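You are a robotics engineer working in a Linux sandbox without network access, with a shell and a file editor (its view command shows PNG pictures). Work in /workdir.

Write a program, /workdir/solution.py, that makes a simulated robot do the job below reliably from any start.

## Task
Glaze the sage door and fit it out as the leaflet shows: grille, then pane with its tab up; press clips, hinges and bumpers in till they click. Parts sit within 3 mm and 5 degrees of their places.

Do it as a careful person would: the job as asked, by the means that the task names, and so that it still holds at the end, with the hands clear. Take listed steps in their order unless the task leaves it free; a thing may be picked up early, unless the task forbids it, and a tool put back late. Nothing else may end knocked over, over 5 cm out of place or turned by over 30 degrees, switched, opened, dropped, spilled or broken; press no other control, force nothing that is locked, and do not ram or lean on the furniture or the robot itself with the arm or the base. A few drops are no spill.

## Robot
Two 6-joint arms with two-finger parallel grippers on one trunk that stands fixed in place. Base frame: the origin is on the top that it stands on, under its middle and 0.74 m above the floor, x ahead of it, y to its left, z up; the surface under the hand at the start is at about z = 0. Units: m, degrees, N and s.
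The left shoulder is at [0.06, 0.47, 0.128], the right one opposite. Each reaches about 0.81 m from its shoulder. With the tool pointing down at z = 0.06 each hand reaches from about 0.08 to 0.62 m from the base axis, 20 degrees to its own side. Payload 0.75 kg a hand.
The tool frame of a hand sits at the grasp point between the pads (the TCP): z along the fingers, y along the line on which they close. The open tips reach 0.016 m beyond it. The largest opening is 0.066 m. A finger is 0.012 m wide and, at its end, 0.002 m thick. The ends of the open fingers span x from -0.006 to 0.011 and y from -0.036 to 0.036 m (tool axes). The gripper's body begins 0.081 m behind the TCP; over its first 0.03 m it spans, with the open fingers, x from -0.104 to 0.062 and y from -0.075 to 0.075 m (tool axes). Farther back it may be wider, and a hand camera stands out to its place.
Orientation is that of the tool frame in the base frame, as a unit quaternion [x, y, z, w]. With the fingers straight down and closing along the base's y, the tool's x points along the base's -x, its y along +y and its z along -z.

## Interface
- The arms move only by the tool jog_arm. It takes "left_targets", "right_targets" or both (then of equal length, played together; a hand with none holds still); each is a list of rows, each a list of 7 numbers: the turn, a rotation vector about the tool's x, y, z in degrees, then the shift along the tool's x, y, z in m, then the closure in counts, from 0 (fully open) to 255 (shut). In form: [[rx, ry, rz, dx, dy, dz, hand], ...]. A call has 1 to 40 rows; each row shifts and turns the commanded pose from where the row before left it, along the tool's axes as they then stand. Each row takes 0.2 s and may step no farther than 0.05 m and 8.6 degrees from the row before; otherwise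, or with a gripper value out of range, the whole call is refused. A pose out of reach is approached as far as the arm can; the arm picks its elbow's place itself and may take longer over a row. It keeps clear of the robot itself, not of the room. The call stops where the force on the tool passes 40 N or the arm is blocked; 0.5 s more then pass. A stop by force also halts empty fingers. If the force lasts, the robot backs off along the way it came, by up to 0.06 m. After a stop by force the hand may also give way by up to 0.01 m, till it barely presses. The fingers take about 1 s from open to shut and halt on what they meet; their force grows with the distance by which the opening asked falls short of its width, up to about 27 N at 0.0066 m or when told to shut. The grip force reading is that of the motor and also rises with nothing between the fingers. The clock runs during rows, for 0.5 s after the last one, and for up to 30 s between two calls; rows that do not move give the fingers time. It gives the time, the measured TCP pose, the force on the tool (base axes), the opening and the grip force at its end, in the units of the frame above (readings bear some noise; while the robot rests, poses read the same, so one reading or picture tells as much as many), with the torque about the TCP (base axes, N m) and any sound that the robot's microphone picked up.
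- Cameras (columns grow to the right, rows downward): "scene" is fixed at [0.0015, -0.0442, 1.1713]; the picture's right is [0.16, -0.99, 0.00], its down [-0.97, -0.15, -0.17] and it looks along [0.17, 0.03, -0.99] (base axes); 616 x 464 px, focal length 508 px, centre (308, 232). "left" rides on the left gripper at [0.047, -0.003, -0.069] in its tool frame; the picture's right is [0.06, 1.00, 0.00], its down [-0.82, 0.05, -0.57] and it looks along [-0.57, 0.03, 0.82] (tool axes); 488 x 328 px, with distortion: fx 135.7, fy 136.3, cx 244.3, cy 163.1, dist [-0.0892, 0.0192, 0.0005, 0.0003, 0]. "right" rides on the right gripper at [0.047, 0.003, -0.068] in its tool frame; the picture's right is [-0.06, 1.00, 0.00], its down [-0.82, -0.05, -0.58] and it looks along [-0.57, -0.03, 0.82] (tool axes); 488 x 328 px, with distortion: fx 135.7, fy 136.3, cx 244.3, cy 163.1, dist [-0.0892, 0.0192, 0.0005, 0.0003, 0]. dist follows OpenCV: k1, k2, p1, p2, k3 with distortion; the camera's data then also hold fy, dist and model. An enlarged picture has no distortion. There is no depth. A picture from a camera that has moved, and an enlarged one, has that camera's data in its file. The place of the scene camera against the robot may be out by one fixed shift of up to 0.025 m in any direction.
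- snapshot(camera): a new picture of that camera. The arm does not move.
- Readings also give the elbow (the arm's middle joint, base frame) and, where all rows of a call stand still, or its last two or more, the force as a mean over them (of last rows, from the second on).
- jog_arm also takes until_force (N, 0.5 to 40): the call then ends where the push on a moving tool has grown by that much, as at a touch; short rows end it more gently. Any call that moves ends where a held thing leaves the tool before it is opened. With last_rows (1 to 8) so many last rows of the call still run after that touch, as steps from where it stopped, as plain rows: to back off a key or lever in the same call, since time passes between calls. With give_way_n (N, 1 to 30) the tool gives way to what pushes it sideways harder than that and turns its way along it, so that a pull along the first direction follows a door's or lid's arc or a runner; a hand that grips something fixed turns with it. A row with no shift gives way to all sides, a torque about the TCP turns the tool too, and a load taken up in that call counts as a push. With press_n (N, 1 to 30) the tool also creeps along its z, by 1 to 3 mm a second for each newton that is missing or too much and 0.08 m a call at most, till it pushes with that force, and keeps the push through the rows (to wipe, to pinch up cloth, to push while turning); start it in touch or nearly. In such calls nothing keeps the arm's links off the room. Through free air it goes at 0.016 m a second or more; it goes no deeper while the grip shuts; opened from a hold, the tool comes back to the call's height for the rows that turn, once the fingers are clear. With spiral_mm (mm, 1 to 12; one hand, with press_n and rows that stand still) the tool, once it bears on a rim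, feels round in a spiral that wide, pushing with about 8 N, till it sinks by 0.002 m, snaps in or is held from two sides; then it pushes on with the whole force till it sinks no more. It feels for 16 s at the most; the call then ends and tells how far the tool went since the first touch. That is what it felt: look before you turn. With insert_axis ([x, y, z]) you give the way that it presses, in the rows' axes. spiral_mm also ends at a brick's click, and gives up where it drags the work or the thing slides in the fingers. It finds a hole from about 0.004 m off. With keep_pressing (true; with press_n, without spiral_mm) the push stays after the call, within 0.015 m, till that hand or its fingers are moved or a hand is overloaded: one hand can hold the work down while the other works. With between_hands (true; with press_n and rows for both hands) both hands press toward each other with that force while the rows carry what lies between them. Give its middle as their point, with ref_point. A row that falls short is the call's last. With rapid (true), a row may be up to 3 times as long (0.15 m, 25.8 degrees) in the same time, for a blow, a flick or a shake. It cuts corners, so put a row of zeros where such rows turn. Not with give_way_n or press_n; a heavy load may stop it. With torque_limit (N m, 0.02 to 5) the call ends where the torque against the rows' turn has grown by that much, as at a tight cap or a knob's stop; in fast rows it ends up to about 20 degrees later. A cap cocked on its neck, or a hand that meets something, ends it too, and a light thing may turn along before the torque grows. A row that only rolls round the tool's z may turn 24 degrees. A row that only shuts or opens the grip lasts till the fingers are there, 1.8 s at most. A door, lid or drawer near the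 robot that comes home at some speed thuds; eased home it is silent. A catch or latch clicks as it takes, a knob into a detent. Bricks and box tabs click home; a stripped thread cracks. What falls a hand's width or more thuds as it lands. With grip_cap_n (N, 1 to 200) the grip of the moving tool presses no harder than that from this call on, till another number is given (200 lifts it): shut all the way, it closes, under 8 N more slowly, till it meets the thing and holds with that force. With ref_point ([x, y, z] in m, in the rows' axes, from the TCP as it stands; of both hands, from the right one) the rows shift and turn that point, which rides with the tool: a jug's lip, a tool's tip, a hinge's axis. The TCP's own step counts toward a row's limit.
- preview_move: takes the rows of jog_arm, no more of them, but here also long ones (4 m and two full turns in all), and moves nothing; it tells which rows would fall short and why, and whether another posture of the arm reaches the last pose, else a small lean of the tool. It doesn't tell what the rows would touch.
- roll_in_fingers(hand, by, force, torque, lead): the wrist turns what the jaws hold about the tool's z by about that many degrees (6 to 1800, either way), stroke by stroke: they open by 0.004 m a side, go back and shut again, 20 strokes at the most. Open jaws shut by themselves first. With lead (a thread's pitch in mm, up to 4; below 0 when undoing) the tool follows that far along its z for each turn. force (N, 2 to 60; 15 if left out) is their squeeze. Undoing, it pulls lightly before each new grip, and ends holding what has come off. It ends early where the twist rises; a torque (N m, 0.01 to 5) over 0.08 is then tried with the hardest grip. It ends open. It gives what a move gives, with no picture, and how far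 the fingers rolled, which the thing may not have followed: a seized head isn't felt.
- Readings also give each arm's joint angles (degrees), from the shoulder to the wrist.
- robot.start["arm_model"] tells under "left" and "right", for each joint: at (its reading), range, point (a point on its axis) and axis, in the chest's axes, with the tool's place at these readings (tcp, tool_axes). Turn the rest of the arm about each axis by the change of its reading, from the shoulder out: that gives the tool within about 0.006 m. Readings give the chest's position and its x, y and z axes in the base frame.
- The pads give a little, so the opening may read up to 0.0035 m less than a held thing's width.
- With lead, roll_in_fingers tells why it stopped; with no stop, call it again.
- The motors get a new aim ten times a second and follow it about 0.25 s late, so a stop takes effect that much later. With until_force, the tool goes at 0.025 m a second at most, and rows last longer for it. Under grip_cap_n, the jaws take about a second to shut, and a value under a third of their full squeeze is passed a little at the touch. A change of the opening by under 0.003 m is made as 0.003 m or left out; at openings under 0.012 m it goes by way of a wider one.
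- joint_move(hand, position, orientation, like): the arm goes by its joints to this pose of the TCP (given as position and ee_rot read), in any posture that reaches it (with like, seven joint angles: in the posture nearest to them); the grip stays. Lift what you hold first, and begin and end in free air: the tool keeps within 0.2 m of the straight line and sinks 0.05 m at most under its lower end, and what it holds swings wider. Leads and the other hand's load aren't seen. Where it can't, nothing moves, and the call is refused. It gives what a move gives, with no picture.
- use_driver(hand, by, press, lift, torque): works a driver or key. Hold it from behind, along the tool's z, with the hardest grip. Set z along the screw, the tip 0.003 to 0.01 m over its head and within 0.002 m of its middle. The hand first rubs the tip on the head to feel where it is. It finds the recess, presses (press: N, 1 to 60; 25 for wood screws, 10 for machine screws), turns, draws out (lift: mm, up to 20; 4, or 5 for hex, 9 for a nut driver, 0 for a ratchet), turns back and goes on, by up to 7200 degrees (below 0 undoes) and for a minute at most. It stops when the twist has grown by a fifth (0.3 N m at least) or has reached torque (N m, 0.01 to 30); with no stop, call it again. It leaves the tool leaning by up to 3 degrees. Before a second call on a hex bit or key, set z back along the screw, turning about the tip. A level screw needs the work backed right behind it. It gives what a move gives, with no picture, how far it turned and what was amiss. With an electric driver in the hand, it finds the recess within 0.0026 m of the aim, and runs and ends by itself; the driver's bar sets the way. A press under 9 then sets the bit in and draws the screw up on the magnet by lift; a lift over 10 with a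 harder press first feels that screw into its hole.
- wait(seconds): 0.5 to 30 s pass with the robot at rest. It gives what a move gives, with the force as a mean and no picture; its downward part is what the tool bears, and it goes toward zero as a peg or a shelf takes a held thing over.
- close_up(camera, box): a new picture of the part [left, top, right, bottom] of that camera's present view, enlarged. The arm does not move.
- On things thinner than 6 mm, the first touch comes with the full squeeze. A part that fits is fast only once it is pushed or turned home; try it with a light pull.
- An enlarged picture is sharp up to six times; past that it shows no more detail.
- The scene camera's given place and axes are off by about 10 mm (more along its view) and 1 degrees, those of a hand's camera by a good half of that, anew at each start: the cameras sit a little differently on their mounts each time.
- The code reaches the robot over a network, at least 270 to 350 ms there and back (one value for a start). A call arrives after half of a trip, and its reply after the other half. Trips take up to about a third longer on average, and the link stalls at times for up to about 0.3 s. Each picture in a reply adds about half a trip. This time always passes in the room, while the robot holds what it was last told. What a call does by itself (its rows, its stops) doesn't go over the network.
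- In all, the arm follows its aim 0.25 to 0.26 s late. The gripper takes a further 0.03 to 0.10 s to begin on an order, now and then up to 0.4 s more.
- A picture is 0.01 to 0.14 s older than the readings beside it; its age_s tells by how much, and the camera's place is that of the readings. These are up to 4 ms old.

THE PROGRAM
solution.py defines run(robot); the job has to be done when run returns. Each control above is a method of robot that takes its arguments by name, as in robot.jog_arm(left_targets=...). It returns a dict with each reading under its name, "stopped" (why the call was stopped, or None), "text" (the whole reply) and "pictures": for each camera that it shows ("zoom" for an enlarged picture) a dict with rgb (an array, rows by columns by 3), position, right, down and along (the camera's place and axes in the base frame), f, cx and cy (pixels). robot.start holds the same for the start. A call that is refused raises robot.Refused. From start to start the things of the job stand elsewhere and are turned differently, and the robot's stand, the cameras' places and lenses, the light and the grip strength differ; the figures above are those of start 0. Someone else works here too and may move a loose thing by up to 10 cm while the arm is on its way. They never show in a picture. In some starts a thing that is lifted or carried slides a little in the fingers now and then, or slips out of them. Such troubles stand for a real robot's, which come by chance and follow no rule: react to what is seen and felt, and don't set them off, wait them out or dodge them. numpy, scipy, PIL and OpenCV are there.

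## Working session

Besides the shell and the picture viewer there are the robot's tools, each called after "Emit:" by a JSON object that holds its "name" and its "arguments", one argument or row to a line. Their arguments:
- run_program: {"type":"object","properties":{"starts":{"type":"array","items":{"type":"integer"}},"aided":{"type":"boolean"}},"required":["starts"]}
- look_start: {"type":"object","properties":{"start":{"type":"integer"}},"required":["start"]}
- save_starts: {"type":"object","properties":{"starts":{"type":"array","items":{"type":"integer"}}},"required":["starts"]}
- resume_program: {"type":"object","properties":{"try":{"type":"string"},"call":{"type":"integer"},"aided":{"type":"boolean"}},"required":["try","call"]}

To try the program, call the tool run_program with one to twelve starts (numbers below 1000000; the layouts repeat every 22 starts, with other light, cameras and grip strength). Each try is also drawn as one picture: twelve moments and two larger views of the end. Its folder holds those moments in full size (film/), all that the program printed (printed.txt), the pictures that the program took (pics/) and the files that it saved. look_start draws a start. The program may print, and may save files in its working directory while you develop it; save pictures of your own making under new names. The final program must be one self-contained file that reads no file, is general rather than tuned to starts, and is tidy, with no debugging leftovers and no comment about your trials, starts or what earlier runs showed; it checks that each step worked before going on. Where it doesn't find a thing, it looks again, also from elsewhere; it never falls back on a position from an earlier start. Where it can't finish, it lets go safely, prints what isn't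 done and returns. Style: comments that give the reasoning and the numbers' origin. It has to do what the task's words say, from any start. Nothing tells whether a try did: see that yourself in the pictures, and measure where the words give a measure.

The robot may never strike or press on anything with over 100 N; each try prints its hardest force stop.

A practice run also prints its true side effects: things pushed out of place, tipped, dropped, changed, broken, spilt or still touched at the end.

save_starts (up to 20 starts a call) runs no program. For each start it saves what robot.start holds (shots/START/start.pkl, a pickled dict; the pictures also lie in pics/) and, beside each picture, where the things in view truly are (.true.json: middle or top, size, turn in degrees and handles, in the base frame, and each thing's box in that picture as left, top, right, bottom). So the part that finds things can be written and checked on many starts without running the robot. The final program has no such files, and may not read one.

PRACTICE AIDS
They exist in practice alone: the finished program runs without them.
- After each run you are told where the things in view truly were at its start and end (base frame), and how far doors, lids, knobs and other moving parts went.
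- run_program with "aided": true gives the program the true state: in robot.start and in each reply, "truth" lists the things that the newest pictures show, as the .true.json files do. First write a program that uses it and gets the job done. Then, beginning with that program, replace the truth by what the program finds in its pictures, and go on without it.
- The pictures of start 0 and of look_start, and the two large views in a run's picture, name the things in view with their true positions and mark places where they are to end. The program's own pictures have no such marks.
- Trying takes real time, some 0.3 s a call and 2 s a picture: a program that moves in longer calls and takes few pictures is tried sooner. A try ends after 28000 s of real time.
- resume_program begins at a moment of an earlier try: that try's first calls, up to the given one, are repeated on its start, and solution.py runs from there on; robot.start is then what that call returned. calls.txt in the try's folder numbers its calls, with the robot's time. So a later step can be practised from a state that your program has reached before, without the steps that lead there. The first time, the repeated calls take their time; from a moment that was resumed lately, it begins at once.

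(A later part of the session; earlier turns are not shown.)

```bash
cd /workdir && cat src/e_arm.py
```

```text
# ---------------------------------------------------------------- the arms

JOINTS = [0, 1, 3, 4, 5, 6]             # the third of the seven reported joints is a dummy
FRICTION = np.radians([0.12, 0.45, 0.40, 0.17, 0.20, 0.17])     # how far each joint trails its command
OPEN = 0.066
OVER_LOOSE = 0.06                       # nothing that lies about is higher than the pane's tab, 51 mm
# The cameras' stated mounts, averaged over many pictures.
MOUNTS = {"left": pose(rot(np.radians([-28.10, -26.49, 83.61])), (0.04703, -0.00283, -0.06853)),
          "right": pose(rot(np.radians([-26.88, -28.57, 90.19])), (0.04703, 0.00283, -0.06853))}
# One finger's outline as its camera sees it, with y counted from the gripping face.
FINGER = np.array([(0.0163, 0.0197, -0.0242), (0.0085, 0.0015, 0.0158), (0.0085, 0, 0.0158),
                   (-0.0015, 0, 0.0158), (-0.0156, 0.0040, -0.0242)])
# What makes an arm's readings wrong, with standard deviations: six joint zeros, four joints'
# sag per N m, the shift and the lean of its foot, and the shift and the turn of its camera.
ERRORS = np.r_[np.radians([1, 1, 1, 2.5, 2.5, 2.5]), np.radians([0.1, 0.15, 0.4, 0.4]),
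               0.006, 0.006, 0.002, np.radians([0.4, 0.4]), spread(7, 0.6)]


def hand_pose(tip, yaw, tilt=0.0):
    """The tool with its fingertips at tip. At yaw 0 the camera is on the robot's side of the
    fingers; a tilt above 0 lowers the camera and points the fingers away from it."""
    return shift(tip) @ turn(Z, yaw) @ pose(DOWN) @ turn(Y, -tilt) @ shift(-TIP)


def finger_outline(width, side):
    return (FINGER + [0, width / 2, 0]) * [1, side, 1]


class Arm:
    """One arm: its kinematics, the model of its errors, its moves and its camera.

    "Read" poses are those that the robot reports and obeys; all others are true poses."""

    def __init__(self, robot, side, room):
        self.robot, self.side, self.room = robot, side, room
        model, chest = robot.start["arm_model"][side], np.array(robot.start["chest position"])
        self.zero = np.radians(model["at"])[JOINTS]
        self.limits = np.radians(model["range"])[JOINTS]
        self.axes = np.array([unit(model["axis"][k]) for k in JOINTS])
        self.points = np.array(model["point"])[JOINTS] + chest
        self.home = pose(rot(rotvec(np.array(model["tool_axes"]).T)), model["tcp"] + chest)
        self.shoulder = self.points[1]
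        self.errors = np.zeros(len(ERRORS))
        self.offsets = []               # pictures and readings disagree by a fixed millimetre or so
        self.closure = 0
        self.heard = ""
        self.load = np.zeros((0, 3))    # points on what the hand holds, in the tool frame
        self.note(robot.start)
        self.command = self.read        # the pose that the motors have been told, as far as known
        self.doubt = 1.0                # its variance, as a share of one move's scatter

    # Kinematics.

    def chain(self, q):
        """The tool's pose, and each joint's axis and place, at joint angles q."""
        R, p, axes, points = np.eye(3), np.zeros(3), [], []
        for axis, point, angle in zip(self.axes, self.points, q - self.zero):
            axes.append(R @ axis)
            points.append(R @ point + p)
            R = R @ rot(axis * angle)
            p = points[-1] - R @ point
        return pose(R, p) @ self.home, np.array(axes), np.array(points)

    def joints_for(self, T):
        """Joint angles for a read pose, elbow up and wrist bent down; None if it is too far."""
        a, G = self.axes, T @ inv(self.home)
        upper, fore = self.points[2] - self.shoulder, self.points[4] - self.points[2]
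        wrist = apply(G, self.points[4]) - self.shoulder
        cosine = (wrist @ wrist - upper @ upper - fore @ fore) / (2 * norm(upper) * norm(fore))
        if cosine > 0.999:
            return None
        waist = angle_about(a[0], upper + fore, wrist)
        bend = angle_about(a[2], upper, fore)
        elbow = np.sign(bend) * np.arccos(max(cosine, -1)) - bend
        lift = angle_about(a[1], upper + rot(a[2] * elbow) @ fore, rot(-a[0] * waist) @ wrist)
        rest = (rot(a[0] * waist) @ rot(a[1] * lift) @ rot(a[2] * elbow)).T @ G[:3, :3]
        bend = angle_about(a[4], a[3], a[5])
        pitch = np.sign(bend) * np.arccos(np.clip(a[3] @ rest @ a[5], -1, 1)) - bend
        roll = angle_about(a[3], rot(a[4] * pitch) @ a[5], rest @ a[5])
        spin = angle_about(a[5], a[4], (rot(a[3] * roll) @ rot(a[4] * pitch)).T @ rest @ a[4])
        return wrapped(self.zero + [waist, lift, elbow, roll, pitch, spin])

    def margin(self, q):
        """Degrees left to the nearest joint limit, or to a stretched elbow or a straight wrist."""
        if q is None:
            return -99.0
        left = np.degrees(np.minimum(q - self.limits[:, 0], self.limits[:, 1] - q))
        return float(min(left.min(), np.degrees(q[2]) - 18, np.degrees(q[4]) - 15))

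    # From readings to the truth and back.

    def deviation(self, q):
        """The motion from the read to the true tool at q, and what each error adds to it, as
        a shift of the origin and a turn."""
        tool, axes, points = self.chain(q)
        # Rough masses (kg) of upper arm, forearm and hand, for the torque that bends each joint.
        loads = [(1, (points[1] + points[2]) / 2, 0.8), (3, (points[2] + points[4]) / 2, 0.75),
                 (4, (points[4] + tool[:3, 3]) / 2, 0.75)]
        torque = np.array([sum(-9.8 * mass * axes[k] @ cross(centre - points[k], Z)
                               for last, centre, mass in loads if last >= k) for k in range(1, 5)])
        e = self.errors
        foot = shift(self.shoulder + e[10:13]) @ pose(rot([e[13], e[14], 0])) @ shift(-self.shoulder)
        bent, axes, points = self.chain(q + e[:6] + np.r_[0, e[6:10] * torque, 0])
        joints = np.c_[np.cross(points, axes), axes].T
        leans = np.array([np.r_[cross(self.shoulder, axis), axis] for axis in (X, Y)]).T
        return foot @ bent @ inv(tool), np.c_[joints, joints[:, 1:5] * torque, np.eye(6)[:, :3], leans]

    def mount(self):
        stated = MOUNTS[self.side]
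        return pose(rot(self.errors[18:]) @ stated[:3, :3], stated[:3, 3] + self.errors[15:18])

    @property
    def pose(self):
        return self.deviation(self.q)[0] @ self.read

    def aim(self, T):
        """The joint readings at which the tool is truly at T; None if it is too far."""
        q = self.joints_for(T)
        for _ in range(2):
            if q is not None:
                q = self.joints_for(inv(self.deviation(q)[0]) @ T)
        return q

    # Moves.

    def note(self, reply):
        def reading(name):
            return np.array(reply[f"{self.side}_{name}"], float)
        self.read = pose(quaternion_matrix(reading("ee_rot")), reading("position"))
        self.q = np.radians(reading("joint angles"))[JOINTS]
        self.width = float(reading("width"))
        self.force = reading("mean force" if f"{self.side}_mean force" in reply else "ft_force")

    def here(self):
        """The joint angles worked out from the read pose, which is finer than their own readings."""
        q = self.joints_for(self.read)
        return self.q if q is None or abs(q - self.q).max() > 0.05 else q

    def jog(self, poses, **options):
        """Commands these read poses, one a row. Returns why it stopped, or None."""
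        rows = []
        for a, b in zip([self.command] + poses, poses):
            x = step_between(a, b)
            rows.append([*np.degrees(x[3:]).round(5).tolist(), *x[:3].round(7).tolist(), self.closure])
        for first in range(0, len(rows), 40):
            reply = self.robot.jog_arm(**{f"{self.side}_targets": rows[first:first + 40]}, **options)
            self.note(reply)
            self.heard += "".join(f"{value} " for name, value in reply.items() if "sound" in name or "heard" in name)
            if reply["stopped"]:
                self.command = self.nearest([self.command] + poses)
                self.doubt += 1
                return reply["stopped"]
        self.command = poses[-1]
        return None

    def nearest(self, poses):
        """A stop puts the command back along its way, level with where the tool has got."""
        way = [blend(a, b, share) for a, b in zip(poses, poses[1:]) for share in np.linspace(0, 1, 11)]
        T = min(way, key=lambda T: norm(step_between(T, self.read) * [1, 1, 1, 0.1, 0.1, 0.1]))
        along = unit(poses[-1][:3, 3] - poses[max(len(poses) - 4, 0)][:3, 3])
        return shift(along * (along @ (self.read[:3, 3] - T[:3, 3]))) @ T

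    def follow(self, path, touching=False, **options):
        """Goes through the joint angles in path.

        Each joint is led by its friction while it moves, and then relaxed so that it doesn't
        creep on. Unless the tool may be touching something, what it misses by corrects the
        estimate of the command."""
        steps = np.diff([self.here()] + path, axis=0)
        led = [self.chain(q + FRICTION * np.clip(step / (0.1 * FRICTION), -1, 1))[0] for q, step in zip(path, steps)]
        goal = self.chain(path[-1])[0]
        stopped = self.jog(led + [led[-1], goal], **options)
        if not stopped and not touching and (self.doubt > 1 or norm(step_between(goal, self.read) / spread(6, 2)) < 1):
            gain = self.doubt / (self.doubt + 1)
            self.command, self.doubt = blend(goal, self.read, gain), gain + 0.08
        return stopped

    def line_to(self, T, step=0.02, degrees=5.0, start=None):
        """Joint angles along the straight way to T."""
        start = self.pose if start is None else start
        x = step_between(start, T)
        count = int(max(norm(x[:3]) / step, np.degrees(norm(x[3:])) / degrees)) + 1
        path = [self.aim(blend(start, T, (k + 1) / count)) for k in range(count)]
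        if any(q is None for q in path) or abs(np.diff([self.aim(start)] + path, axis=0)).max() > 1:
            raise Trouble(f"the {self.side} arm can't reach along that line")
        return path

    def move(self, T, step=0.02, degrees=5.0, **options):
        return self.follow(self.line_to(T, step, degrees), **options)

    def swing_path(self, start, goal, step=0.03):
        """Joint angles along the straight way in joint space, starting and ending gently."""
        share = np.linspace(0, 1, 25)
        tools = [self.chain(start + (goal - start) * s)[0] for s in share]
        steps = [step_between(a, b) for a, b in zip(tools, tools[1:])]
        rows = np.r_[0, np.cumsum([max(norm(x[:3]) / step, np.degrees(norm(x[3:])) / 7) + 1e-6 for x in steps])]
        speeds = np.ones(int(rows[-1]) + 2)
        speeds[[0, -1]] = 0.5
        marks = np.cumsum(speeds) / speeds.sum() * rows[-1]
        return [start + (goal - start) * s for s in np.interp(marks, rows, share)]

    def shape(self):
        return np.vstack([hand_shape(self.width), self.load])

    def clear_at(self, q):
        """Whether hand and load pass over everything loose, and with the forearm well by all else."""
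        tool, _, points = self.chain(q)
        hand = apply(self.deviation(q)[0] @ tool, self.shape())
        forearm = np.vstack([np.linspace(points[2], points[4], 6), points[5]])
        return hand[:, 2].min() > OVER_LOOSE and self.room.gap(hand) > 0.015 and self.room.gap(forearm) > 0.045

    def raised(self, T, height):
        """T lifted till hand and load are this high, and drawn in where the arm is too short for that."""
        rise = max(0, height - apply(T, self.shape())[:, 2].min())
        inward = unit((self.shoulder - T[:3, 3]) * [1, 1, 0])
        for back in np.arange(0, 0.2, 0.01):
            above = shift(rise * Z + back * inward) @ T
            if self.margin(self.aim(above)) > -8:
                return above
        raise Trouble(f"the {self.side} arm can't rise there")

    def travel(self, T, step=0.03):
        """Goes to T through free air: up, round by the joints and down, no higher than need be."""
        hub = self.aim(hand_pose(self.shoulder * [1, 1, 0] + unit([1, -self.shoulder[1], 0]) * 0.3 + 0.2 * Z, 0))
        for height, via in ((0.075, []), (0.11, []), (0.15, []), (0.2, []), (0.15, [hub])):
            up, over = self.raised(self.pose, height), self.raised(T, height)
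            corners = [self.aim(up), *via, self.aim(over)]
            swing = [q for a, b in zip(corners, corners[1:]) for q in self.swing_path(a, b, step)]
            if all(self.clear_at(q) for q in swing[:-1]):
                break
        else:
            raise Trouble(f"no free way for the {self.side} arm")
        rise = self.line_to(up, 0.02) if norm(step_between(self.pose, up)) > 0.002 else []
        fall = self.line_to(T, 0.015, start=over) if norm(step_between(over, T)) > 0.002 else []
        if self.follow(rise + swing + fall):
            raise Trouble(f"the {self.side} arm met something on its way")

    def settle(self, T, within=0.0006, point=TIP, tries=6):
        """Corrects the pose till this point of the tool is near enough its goal. Every move
        scatters by about 0.6 mm, so it may take a few."""
        for _ in range(tries):
            miss = apply(T, point) - apply(self.pose, point)
            if norm(miss * [1, 1, 0.6]) < within and np.degrees(norm(step_between(self.pose, T)[3:])) < 0.7:
                return True
            self.move(T, 0.01)
        return False

    def grip(self, width, now=True, **options):
        """Sets the opening, at once or with the next move."""
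        self.closure = int(np.clip(round(255 * (1 - width / OPEN)), 0, 255))
        if now:
            self.jog([self.command], **options)

    def downward(self):
        """Straight down, in the tool's axes."""
        return -self.pose[2, :3]

    def press(self, newtons, rows, **options):
        """Pushes straight down; the push stays on afterwards."""
        return self.jog([self.command] * rows, press_n=newtons, insert_axis=self.downward().tolist(), **options)

    def relax(self):
        """Takes a push off without moving: a stop on force puts the command back on the tool."""
        self.jog([shift(0, 0, -0.002 * k) @ self.command for k in (1, 2, 3)], until_force=1.5)
        self.jog([self.command] * 2)

    # The camera.

    def look(self, at=None, half=0.05, box=(94, 0, 394, 200)):
        """A picture that spans half to either side of the point at, or else this box of pixels."""
        if at is not None:
            q = apply(inv(self.pose @ self.mount()), at)
            flat = q[:2] / max(q[2], 0.01)
            r2 = min(flat @ flat, 3.0)
            # The lens as stated: 135.7 px, barrel distortion, 488 x 328 px; 6 times is the sharp limit.
            centre = flat * (1 - 0.0892 * r2 + 0.0192 * r2 * r2) * 135.7 + (244.3, 163.1)
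            size = np.clip(135.7 * half / max(q[2], 0.01), 27.5, 150) * np.array([488 / 328, 1])
            centre = np.clip(centre, size, (488, 328) - size)
            box = [*(centre - size), *(centre + size)]
        picture = self.robot.close_up(camera=self.side, box=[round(b) for b in box])["pictures"]["zoom"]
        axes = np.array([picture["right"], picture["down"], picture["along"]]).T
        read = pose(rot(rotvec(axes)), picture["position"]) @ inv(MOUNTS[self.side])
        self.offsets.append(read[:3, 3] - self.read[:3, 3])
        self.read = shift(-np.median(self.offsets, axis=0)) @ read
        view = View(picture, self.pose @ self.mount())
        view.arm, view.q, view.read, view.width = self, self.q, self.read, self.width
        self.hide_fingers(view)
        return view

    def hide_fingers(self, view):
        """Masks each finger from its tip to the picture's corner."""
        view.hidden[:] = 0
        tool = view.camera @ inv(self.mount())
        for side in (-1, 1):
            uv = view.pixels(finger_outline(view.width, side), tool)
            ends = [uv[k] + 9 * (uv[k] - uv[near]) for k, near in ((4, 3), (0, 1))]
            corner = np.vstack([uv, ends[0], ends[0] + ends[1] - uv[2], ends[1]]).round().astype(np.int32)
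            cv2.fillPoly(view.hidden, [corner], 1)
            cv2.polylines(view.hidden, [corner], True, 1, 7)
```

```bash
cd /workdir && cat src/f_calibration.py src/g_cell.py
```

```text
# ---------------------------------------------------------------- calibration

def darkness(view):
    return -60 * np.log(view.rgb.max(2) + 15)


def fit_fingers(view):
    """The tool's pose in a view, from the outline of the two black fingertips."""
    edges = []
    for side in (-1, 1):
        corners = finger_outline(view.width, side)[::side]
        edges += [line(a, b, 0.0008 if norm(a - b) < 0.02 else 0.002) for a, b in zip(corners, corners[1:])]
    edges = np.vstack(edges)
    edges = edges[edges[:, 2] > -0.004]
    tool = view.camera @ inv(view.arm.mount())
    view.hidden[:] = 0
    # The mount may be 15 mm off, so first try a grid of shifts for the best contrast across the outline.
    along = view.pixels(edges[:, :3] + 1e-4 * edges[:, 3:], tool) - view.pixels(edges[:, :3], tool)
    inward = 7 * along[:, ::-1] * [1, -1] / np.linalg.norm(along, axis=1, keepdims=True)
    shifts = np.mgrid[-8:9, -8:9, -8:9].reshape(3, -1).T * 0.002
    uv = view.pixels(edges[:, :3] + shifts[:, None], tool)
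    dark = darkness(view)
    contrast = np.clip(view.sample(dark, uv + inward) - view.sample(dark, uv - inward), -40, 40) * view.shows(uv)
    start = tool @ shift(shifts[contrast.sum(1).argmax()])
    return fit_edges([view], lambda eye: edges, start, spread(10, 1), (10, 6, 4, 2, 1.5), darkness, 3, tool)


class Calibration:
    """Finds both arms' errors and the door's place by least squares over all sightings of the
    door and of the fingers. Near the door that leaves about 0.3 mm and 0.1 degrees."""

    def __init__(self, arms, door):
        self.arms, self.door = arms, door
        self.sightings = []
        self.covariance = None

    def add(self, view, fit, fingers=False):
        # The model is not exact, which limits how much one sighting may count.
        floor = spread(0.05, 0.1) if fingers else spread(0.3, 0.08)
        covariance = np.linalg.inv(fit.information + np.diag(1 / spread(100, 30) ** 2)) * 4 + np.diag(floor ** 2)
        self.sightings.append((view.arm, view.q, view.read, inv(view.camera) @ fit.T,
                               np.linalg.inv(covariance), fingers))
        for _ in range(3):
            self.improve()

    def improve(self):
        size = len(ERRORS)
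        errors = np.concatenate([arm.errors for arm in self.arms])
        information = np.diag(np.r_[np.tile(1 / ERRORS ** 2, 2), 1, 1, 1])
        pull = np.r_[-errors / np.tile(ERRORS, 2) ** 2, 0, 0, 0]
        for arm, q, read, seen, weight, fingers in self.sightings:
            deviation, effects = arm.deviation(q)
            tool = deviation @ read
            camera = tool @ arm.mount()
            thing = camera @ seen
            mount = np.zeros((6, 6))
            mount[:3, :3] = mount[3:, 3:] = tool[:3, :3]
            mount[:3, 3:] = np.cross(camera[:3, 3], tool[:3, :3].T).T
            effects = np.c_[effects * (not fingers), mount]
            effects[:3] += np.cross(effects[3:].T, thing[:3, 3]).T
            J = np.zeros((6, 2 * size + 3))
            first = self.arms.index(arm) * size
            J[:, first:first + size] = effects
            if not fingers:
                J[:, -3:] = -np.eye(6)[:, [0, 1, 5]]
            J = np.kron(np.eye(2), thing[:3, :3].T) @ J
            miss = step_between(thing, tool if fingers else self.door)
            weight = weight / (1 + miss @ weight @ miss / 25)       # a wrong sighting counts little
            information += J.T @ weight @ J
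            pull += J.T @ weight @ miss
        change = np.linalg.solve(information, pull)
        for k, arm in enumerate(self.arms):
            arm.errors = arm.errors + change[k * size:(k + 1) * size]
        self.door = shift(change[-3], change[-2], 0) @ self.door @ pose(rot(Z * change[-1]))


# ---------------------------------------------------------------- setting up

# Looks at the door that show up each joint's error: the spot looked at (x, and y toward the
# arm's own side), the fingertips' distance from it, yaw toward the other arm, and tilt.
DOOR_LOOKS = [(0.00, 0.06, 0.15, 20, 0), (-0.02, 0.08, 0.12, 50, 0), (0.02, 0.10, 0.10, 95, 0),
              (-0.06, 0.11, 0.09, -20, 0), (-0.04, 0.08, 0.09, -75, 0), (-0.03, 0.00, 0.09, 65, 30),
              (0.04, 0.11, 0.09, 40, -20), (-0.07, 0.12, 0.08, 5, 35), (0.06, 0.10, 0.08, 150, 0)]


def viewpoint(at, distance, yaw, tilt=0.0):
    """The tool pose that shows a spot just clear of the fingertips."""
    return hand_pose(at, yaw, tilt) @ shift(-0.02, 0, -distance)


class Cell:
    """The two arms, calibrated against the door, and the room round them."""

    def __init__(self, robot):
        self.room = Room()
        self.arms = self.left, self.right = [Arm(robot, side, self.room) for side in ("left", "right")]
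        self.calibration = Calibration(self.arms, np.eye(4))

    @property
    def door(self):
        return self.calibration.door

    def park(self, arm):
        arm.travel(hand_pose((0.34, arm.shoulder[1], 0.22), 0))

    def use(self, arm):
        """Clears the other arm out of this one's way."""
        for other in self.arms:
            if other is not arm and abs(other.pose[1, 3] - other.shoulder[1]) > 0.04:
                self.park(other)
        return arm

    def look_from(self, arm, at, distance, yaw, tilt=0.0):
        """Goes where the camera sees this spot, or as near to that as the arm safely can."""
        inward = unit((arm.shoulder - at) * [1, 1, 0])
        for back in np.arange(0, 0.3, 0.015):
            T = viewpoint(at + back * inward, distance, yaw, tilt)
            q = arm.aim(T)
            if arm.margin(q) > 5 and arm.clear_at(q):
                return arm.travel(T)
        raise Trouble(f"the {arm.side} arm can't look there")

    def measure_fingers(self, arm):
        for width, box in ((0.034, (199, 110, 289, 170)), (0.012, (203, 112, 285, 167)), (OPEN, (174, 100, 314, 194))):
            arm.grip(width)
            view = arm.look(box=box)
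            fit = fit_fingers(view)
            if fit.share > 0.6:
                self.calibration.add(view, fit, fingers=True)
        if not any(sighting[0] is arm for sighting in self.calibration.sightings):
            raise Trouble(f"the {arm.side} camera doesn't show its fingers")

    def find_door(self):
        for arm, y, yaw in ((self.left, 0.08, -30), (self.right, -0.08, 30), (self.left, 0.2, -70), (self.right, -0.2, 70)):
            self.look_from(self.use(arm), np.array([0.3, y, DOOR_TOP]), 0.2, yaw)
            view = arm.look(box=(64, 0, 424, 242))
            T, score = search_frame(view, sage(view), door_pattern, shift(0.32, 0, DOOR_TOP), (0.12, 0.25), range(-24, 25, 4))
            if score > 0.35:
                self.calibration.door = T
                return self.fence_door()
        raise Trouble("the door is not to be seen")

    def fence_door(self):
        self.room.put("jig", self.door @ shift(0, 0, -DOOR_TOP), (*JIG_HALF, 0.012))
        self.room.put("door", self.door @ shift(0, 0, -DOOR_TOP), (*np.add(DOOR_HALF, 0.012), DOOR_TOP))
        # The leaflet stands at least 20 mm behind the jig, somewhere along it, and leans back by 33 degrees.
        foot = self.door @ shift(JIG_HALF[0] + 0.02, -0.04, -DOOR_TOP)
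        self.room.put("leaflet", foot @ turn(Y, 33) @ shift(0.05, 0, 0.16), (0.05, 0.31, 0.16))

    def sight_door(self, view, rough=False):
        """Improves the calibration by this view, if it shows the door well."""
        fit = fit_door(view, self.door, rough)
        good = fit.share > (0.8 if rough else 0.6) and fit.count > 60
        if good:
            self.calibration.add(view, fit)
            self.fence_door()
        return good

    def calibrate(self, arm):
        own = np.sign(arm.shoulder[1])
        seen = 0
        for x, y, distance, yaw, tilt in DOOR_LOOKS * 2:
            self.look_from(self.use(arm), apply(self.door, (x, y * own, 0)), distance, -yaw * own, tilt)
            seen += self.sight_door(arm.look(), rough=True)
            if seen == len(DOOR_LOOKS):
                return
        if seen < 6:
            raise Trouble(f"the {arm.side} camera doesn't make out the door")

    def set_up(self):
        for arm in self.arms:
            self.park(arm)
            self.measure_fingers(arm)
        self.find_door()
        for arm in self.arms:
            self.calibrate(arm)
```

```bash
cd /workdir && cat dev.py exph.py exp3.py vw.py show.py tmp/keep.py
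```

```text
# ---- development helpers (never part of the final program)
import pickle, time, traceback
LOG = open('log.txt', 'w')
def say(*a):
    def f(x):
        if isinstance(x, np.ndarray): return np.array2string(x, precision=2, suppress_small=True, max_line_width=250)
        if isinstance(x, float): return '%.3f' % x
        return str(x)
    LOG.write(' '.join(f(x) for x in a) + '\n'); LOG.flush()
class Spy:
    def __init__(s, robot): s.r = robot; s.start = robot.start; s.Refused = robot.Refused; s.n = 0; s.last = robot.start; s.calls = open('mycalls.txt', 'w'); s.truth = {}
    def __getattr__(s, name):
        def call(**k):
            r = getattr(s.r, name)(**k); s.n += 1
            if name != 'close_up': s.last = r
            if 'truth' in r: s.truth = r['truth']
            opts = {a: (len(b) if a.endswith('targets') else b) for a, b in k.items()}
            side = 'left' if 'left_targets' in k else 'right'
            extra = {a: b for a, b in r.items() if a not in s.start and a not in ('truth',)}
            s.calls.write(f"{s.n} {name} {opts} " + (f"t={r.get('time')} p={r.get(side+'_position')} F={r.get(side+'_ft_force')} w={r.get(side+'_width')} g={r.get(side+'_grasp_force')} stop={r.get('stopped')} {extra}" if name != 'close_up' else '') + '\n'); s.calls.flush()
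            return r
        return call
def keep(view, tag, **extra):
    d = dict(rgb=view.raw, f=view.f, centre=view.centre, camera=view.camera, hidden=view.hidden.copy(), width=view.width, side=view.arm.side, mount=view.arm.mount(), n=view.arm.robot.n, **extra)
    pickle.dump(d, open('v%03d_%s.pkl' % (view.arm.robot.n, tag), 'wb'))
_init = View.__init__
def _init2(s, picture, camera): _init(s, picture, camera); s.raw = picture['rgb']
View.__init__ = _init2
_sight = Cell.sight_door
def _sight2(s, view, rough=False):
    f = fit_door(view, s.door, rough); e = step_between(s.door, f.T)
    say('door', view.arm.side, view.arm.robot.n, 'share', f.share, f.count, 'mm', e[:3] * 1e3, 'deg', np.degrees(e[3:]))
    return _sight(s, view, rough)
Cell.sight_door = _sight2
def save_state(cell, name='state.pkl'):
    pickle.dump(dict(door=cell.door, n=cell.left.robot.n, start={k: v for k, v in cell.left.robot.start.items() if k != 'pictures'},
        arms=[{k: v for k, v in vars(a).items() if k not in ('robot', 'room')} for a in cell.arms],
        sightings=[(cell.arms.index(s[0]),) + s[1:] for s in cell.calibration.sightings]), open(name, 'wb'))
def load_state(robot, name):
    S = pickle.load(open(name, 'rb')); robot.start = S['start']; cell = Cell(robot)
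    for a, d in zip(cell.arms, S['arms']): vars(a).update(d)
    cell.calibration.door = S['door']; cell.calibration.sightings = [(cell.arms[s[0]],) + s[1:] for s in S['sightings']]; cell.fence_door()
    robot.n = S['n']
    return cell
def T6(T): return np.r_[T[:3,3]*1e3,np.degrees(rotvec(T[:3,:3]))]
def D6(A,B): x=step_between(A,B); return np.r_[x[:3]*1e3,np.degrees(x[3:])]
def inspect(arm,shape,T,half,prior,tag,reaches=(16,11,7,4,3,2,1.5)):
    v=arm.look(T[:3,3],half) if half else arm.look()
    f=fit_edges([v],shape.edges,T,prior,reaches); keep(v,tag,T=f.T,T0=T)
    say(tag,arm.robot.n,'share',f.share,f.count,'moved',D6(T,f.T)); return f.T
def pick(arm,shape,T,g,opening,half,tag,back=.035):
    arm.grip(opening,False); arm.load=np.zeros((0,3))
    arm.travel(T@g@shift(0,0,-.075)); T=inspect(arm,shape,T,half,spread(4,4),tag+'1')
    arm.move(T@g@shift(0,0,-back)); T=inspect(arm,shape,T,half,spread(1.5,1.5),tag+'2',(7,4,3,2,1.5))
    arm.move(T@g@shift(0,0,-.012),.01); arm.settle(T@g@shift(0,0,-.012),.001)
    arm.move(T@g,.005); say('down',D6(T@g,arm.pose)); arm.settle(T@g,.001); say('settled',D6(T@g,arm.pose))
    arm.grip(0); say('width',arm.width,'after grip',D6(T@g,arm.pose)); held=inv(arm.pose)@T
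    arm.move(shift(0,0,.03)@arm.pose,.01)
    held=inv(arm.pose)@inspect(arm,shape,arm.pose@held,half,spread(1.5,3),tag+'3',(10,7,4,3,2,1.5)); arm.load=apply(held,shape.points[::5])
    return held
def hover(cell,arm,shape,held,S,half,tag,h):
    arm.travel(shift(0,0,h)@S@inv(held))
    held=inv(arm.pose)@inspect(arm,shape,arm.pose@held,half,spread(1.5,3),tag+'4',(10,7,4,3,2,1.5))
    v=arm.look(); shape.hide(v,arm.pose@held); f=fit_door(v,cell.door,False); keep(v,tag+'5',T=f.T); say('door',f.share,f.count,D6(cell.door,f.T),'at seat',D6(S,f.T@inv(cell.door)@S))
    return held,f.T@inv(cell.door)@S
def lower(arm,held,S,entry,depth):
    G=S@inv(held); pt=held[:3,3]
    arm.move(shift(0,0,entry+.006)@G,.01); say('  at +6',D6(S,arm.pose@held))
    arm.move(shift(0,0,entry+.002)@G,.005); arm.settle(shift(0,0,entry+.002)@G,.0006,pt); say('  at +2',D6(S,arm.pose@held),arm.robot.n)
    arm.move(shift(0,0,entry-depth)@G,.003,rest=2); say('  down',D6(S,arm.pose@held),arm.force,arm.robot.n)
def run(robot):
    robot=Spy(robot)
    try:
        cell=load_state(robot,'/workdir/runs/011_start16/state.pkl')
        R,L=cell.right,cell.left
        for tag,shape,T,g,op,z,entry in (('grille',GRILLE,shift(.431,.416,.029)@turn(Z,7),hand_pose((0,0,-.008),0),.034,-.004,.012),('pane',PANE,shift(.408,.59,.025)@turn(Z,7),hand_pose((0,0,.008),0),.022,0,.004)):
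            held=pick(L,shape,T,g,op,None,tag)
            S=cell.door@shift(0,0,z)@turn(Z,-90)
            held,S=hover(cell,L,shape,held,S,None,tag,.05)
            lower(L,held,S,entry,entry+.002)
            say('heard',L.heard); inspect(L,shape,L.pose@held,None,spread(1.5,2),tag+'6')
            L.grip(op); L.load=np.zeros((0,3)); L.move(shift(0,0,.04)@L.pose)
            cell.look_from(L,cell.door[:3,3],.13,-60); inspect(L,shape,S,None,spread(1.5,1),tag+'7',(4,3,2,1.5))
        cell.park(L)
        save_state(cell); say('saved at',robot.n)
        held=pick(R,CLIP,shift(.362,-.146,.0085),hand_pose((0,0,.0015),110),.038,.03,'clip')
        S=cell.door@shift(0,-.1245,0)
        held,S=hover(cell,R,CLIP,held,S,.03,'clip',.05)
        lower(R,held,S,.0085,.005)
        for F in (5,10,15,20,28):
            R.press(F,8); say('press',F,D6(S,R.pose@held),R.force,R.heard,robot.last['text'][:150])
        R.relax(); say('relaxed',D6(S,R.pose@held),R.force)
        R.grip(.038); R.load=np.zeros((0,3)); R.move(shift(0,0,.04)@R.pose); inspect(R,CLIP,S,.03,spread(1.5,2),'clip7')
    except Exception: say(traceback.format_exc()); print(traceback.format_exc()[-600:])
import pickle,glob,sys; sys.path[:0]=['/workdir']
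from lib import *
from PIL import Image,ImageDraw
np.set_printoptions(precision=2,suppress=True,linewidth=200)
class _A:
    def __init__(s,m,side): s.m=m; s.side=side
    def mount(s): return s.m
def load(f):
    d=pickle.load(open(f,'rb')); v=View(dict(rgb=d['rgb'],f=d['f'],cx=d['centre'][0]+.5,cy=d['centre'][1]+.5),d['camera'])
    v.hidden=d['hidden']; v.raw=d['rgb']; v.d=d; v.width=d['width']; v.arm=_A(d['mount'],d['side']); v.name=f.split('/')[-1][:-4]; v.tool=v.camera@inv(d['mount']); return v
def loads(pat): return [load(f) for f in sorted(glob.glob(pat))]
def draw(v,marks=(),k=1,gamma=1,label=None):
    im=(255*(v.raw/255.)**gamma).astype(np.uint8); im=cv2.resize(im,None,fx=k,fy=k,interpolation=cv2.INTER_CUBIC)
    for uv,c in marks:
        for p in np.atleast_2d(uv):
            p=(p+.5)*k-.5
            if abs(p).max()<5000: cv2.circle(im,(int(round(p[0]*8)),int(round(p[1]*8))),7,c,-1,cv2.LINE_AA,3)
    cv2.putText(im,label or v.name,(3,13),0,.45,(255,255,0),1,cv2.LINE_AA); return im
def sheet(ims,cols,out='/workdir/tmp/a.png',scale=1):
    h=max(i.shape[0] for i in ims); w=max(i.shape[1] for i in ims); rows=-(-len(ims)//cols)
    S=np.zeros((rows*h,cols*w,3),np.uint8)
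    for n,i in enumerate(ims):
        if i.ndim==2: i=np.dstack([i]*3)
        S[n//cols*h:n//cols*h+i.shape[0],n%cols*w:n%cols*w+i.shape[1]]=i
    if scale!=1: S=cv2.resize(S,None,fx=scale,fy=scale,interpolation=cv2.INTER_AREA)
    Image.fromarray(S).save(out)
if __name__=='__main__':
    sheet([draw(v,gamma=float(sys.argv[4]) if len(sys.argv)>4 else 1) for v in loads(sys.argv[1])],int(sys.argv[2]),scale=float(sys.argv[3]) if len(sys.argv)>3 else 1)
def rect(v,T,xr,yr,k=4,gamma=1,grid=10):
    """plane z=0 of pose T; x to the right, y down; k px per mm"""
    x,y=np.meshgrid(np.arange(xr[0],xr[1],1/k),np.arange(yr[0],yr[1],1/k)); uv=v.pixels(np.dstack([x,y,0*x])/1000,T).astype(np.float32)
    im=cv2.remap((255*(v.raw/255.)**gamma).astype(np.uint8),uv[...,0],uv[...,1],cv2.INTER_CUBIC); o=im.copy()
    for a in range(-(-xr[0]//grid)*grid,xr[1],grid): cv2.line(o,(int((a-xr[0])*k),0),(int((a-xr[0])*k),9999),(255,0,0) if a==0 else (0,255,255),1); cv2.putText(im,str(a),(int((a-xr[0])*k)+1,10),0,.3,(255,255,0)); cv2.putText(o,str(a),(int((a-xr[0])*k)+1,10),0,.3,(255,255,0))
    for a in range(-(-yr[0]//grid)*grid,yr[1],grid): cv2.line(o,(0,int((a-yr[0])*k)),(9999,int((a-yr[0])*k)),(255,0,0) if a==0 else (0,255,255),1); cv2.putText(im,str(a),(0,int((a-yr[0])*k)),0,.3,(255,255,0)); cv2.putText(o,str(a),(0,int((a-yr[0])*k)),0,.3,(255,255,0))
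    return cv2.addWeighted(im,.7,o,.3,0)
def tri(pairs):
    A=np.zeros((3,3)); b=np.zeros(3); rays=[]
    for v,p in pairs:
        d=unit(v.camera[:3,:3]@np.r_[(np.array(p)-v.centre)/v.f,1]); M=np.eye(3)-np.outer(d,d); A+=M; b+=M@v.camera[:3,3]
    P=np.linalg.solve(A,b); return P,[round(norm(v.pixels(P)-p),1) for v,p in pairs]
import sys
from vw import *
import lib
SH=dict(grille=GRILLE,pane=PANE,clip=CLIP,bumper=BUMPER,hinge=HINGE)
def overlay(v,k=1):
    m=[]; sh=[s for n,s in SH.items() if n in v.name]
    T=v.d.get('T')
    if T is not None:
        e=DOOR_FACE if (v.name.endswith('5') or 'door' in v.name or not sh) else sh[0].edges(apply(inv(T),v.camera[:3,3]))
        uv=v.pixels(e[:,:3],T); m=[(uv[v.shows(uv)],(255,0,0))]
    return draw(v,m,k)
if __name__=='__main__':
    V=[v for p in sys.argv[3:] for v in loads(p)]
    sheet([overlay(v) for v in V],int(sys.argv[1]),scale=float(sys.argv[2]))
import pickle,re,sys; sys.path[:0]=['.']
from lib import *
np.set_printoptions(precision=0,suppress=True,linewidth=200)
L=pickle.load(open('runs/018_start16/log.pkl','rb'))
class F: start=pickle.load(open('runs/011_start16/state.pkl','rb'))['start']
A={h:Arm(F,h,None) for h in('left','right')}
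for l in L:
    m=re.search(r'fall short: row ([\d, ]+)\((.*?);',l['text']); l['rows']=[int(x) for x in re.findall(r'\d+',m.group(1))] if m else []; l['why']=m.group(2) if m else l['text'][:30]
if __name__=='__main__':
  out=[]
  for l in L:
    a=A[l['side']]; k=l['rows'][0]-1 if l['rows'] else -1; q=l['qs'][k]; T,ax,pt=a.chain(q)
    out.append((l['tag'],norm(pt[4][:2]-a.shoulder[:2]),f"{l['tag'][0]} {l['side'][0]} {k} {len(l['rows'])} q{np.degrees(q)} wrist{pt[4]*1e3} tcp{T[:3,3]*1e3} {l['why'][-14:]}"))
  for o in sorted(out)[::2]: print(o[2])
```

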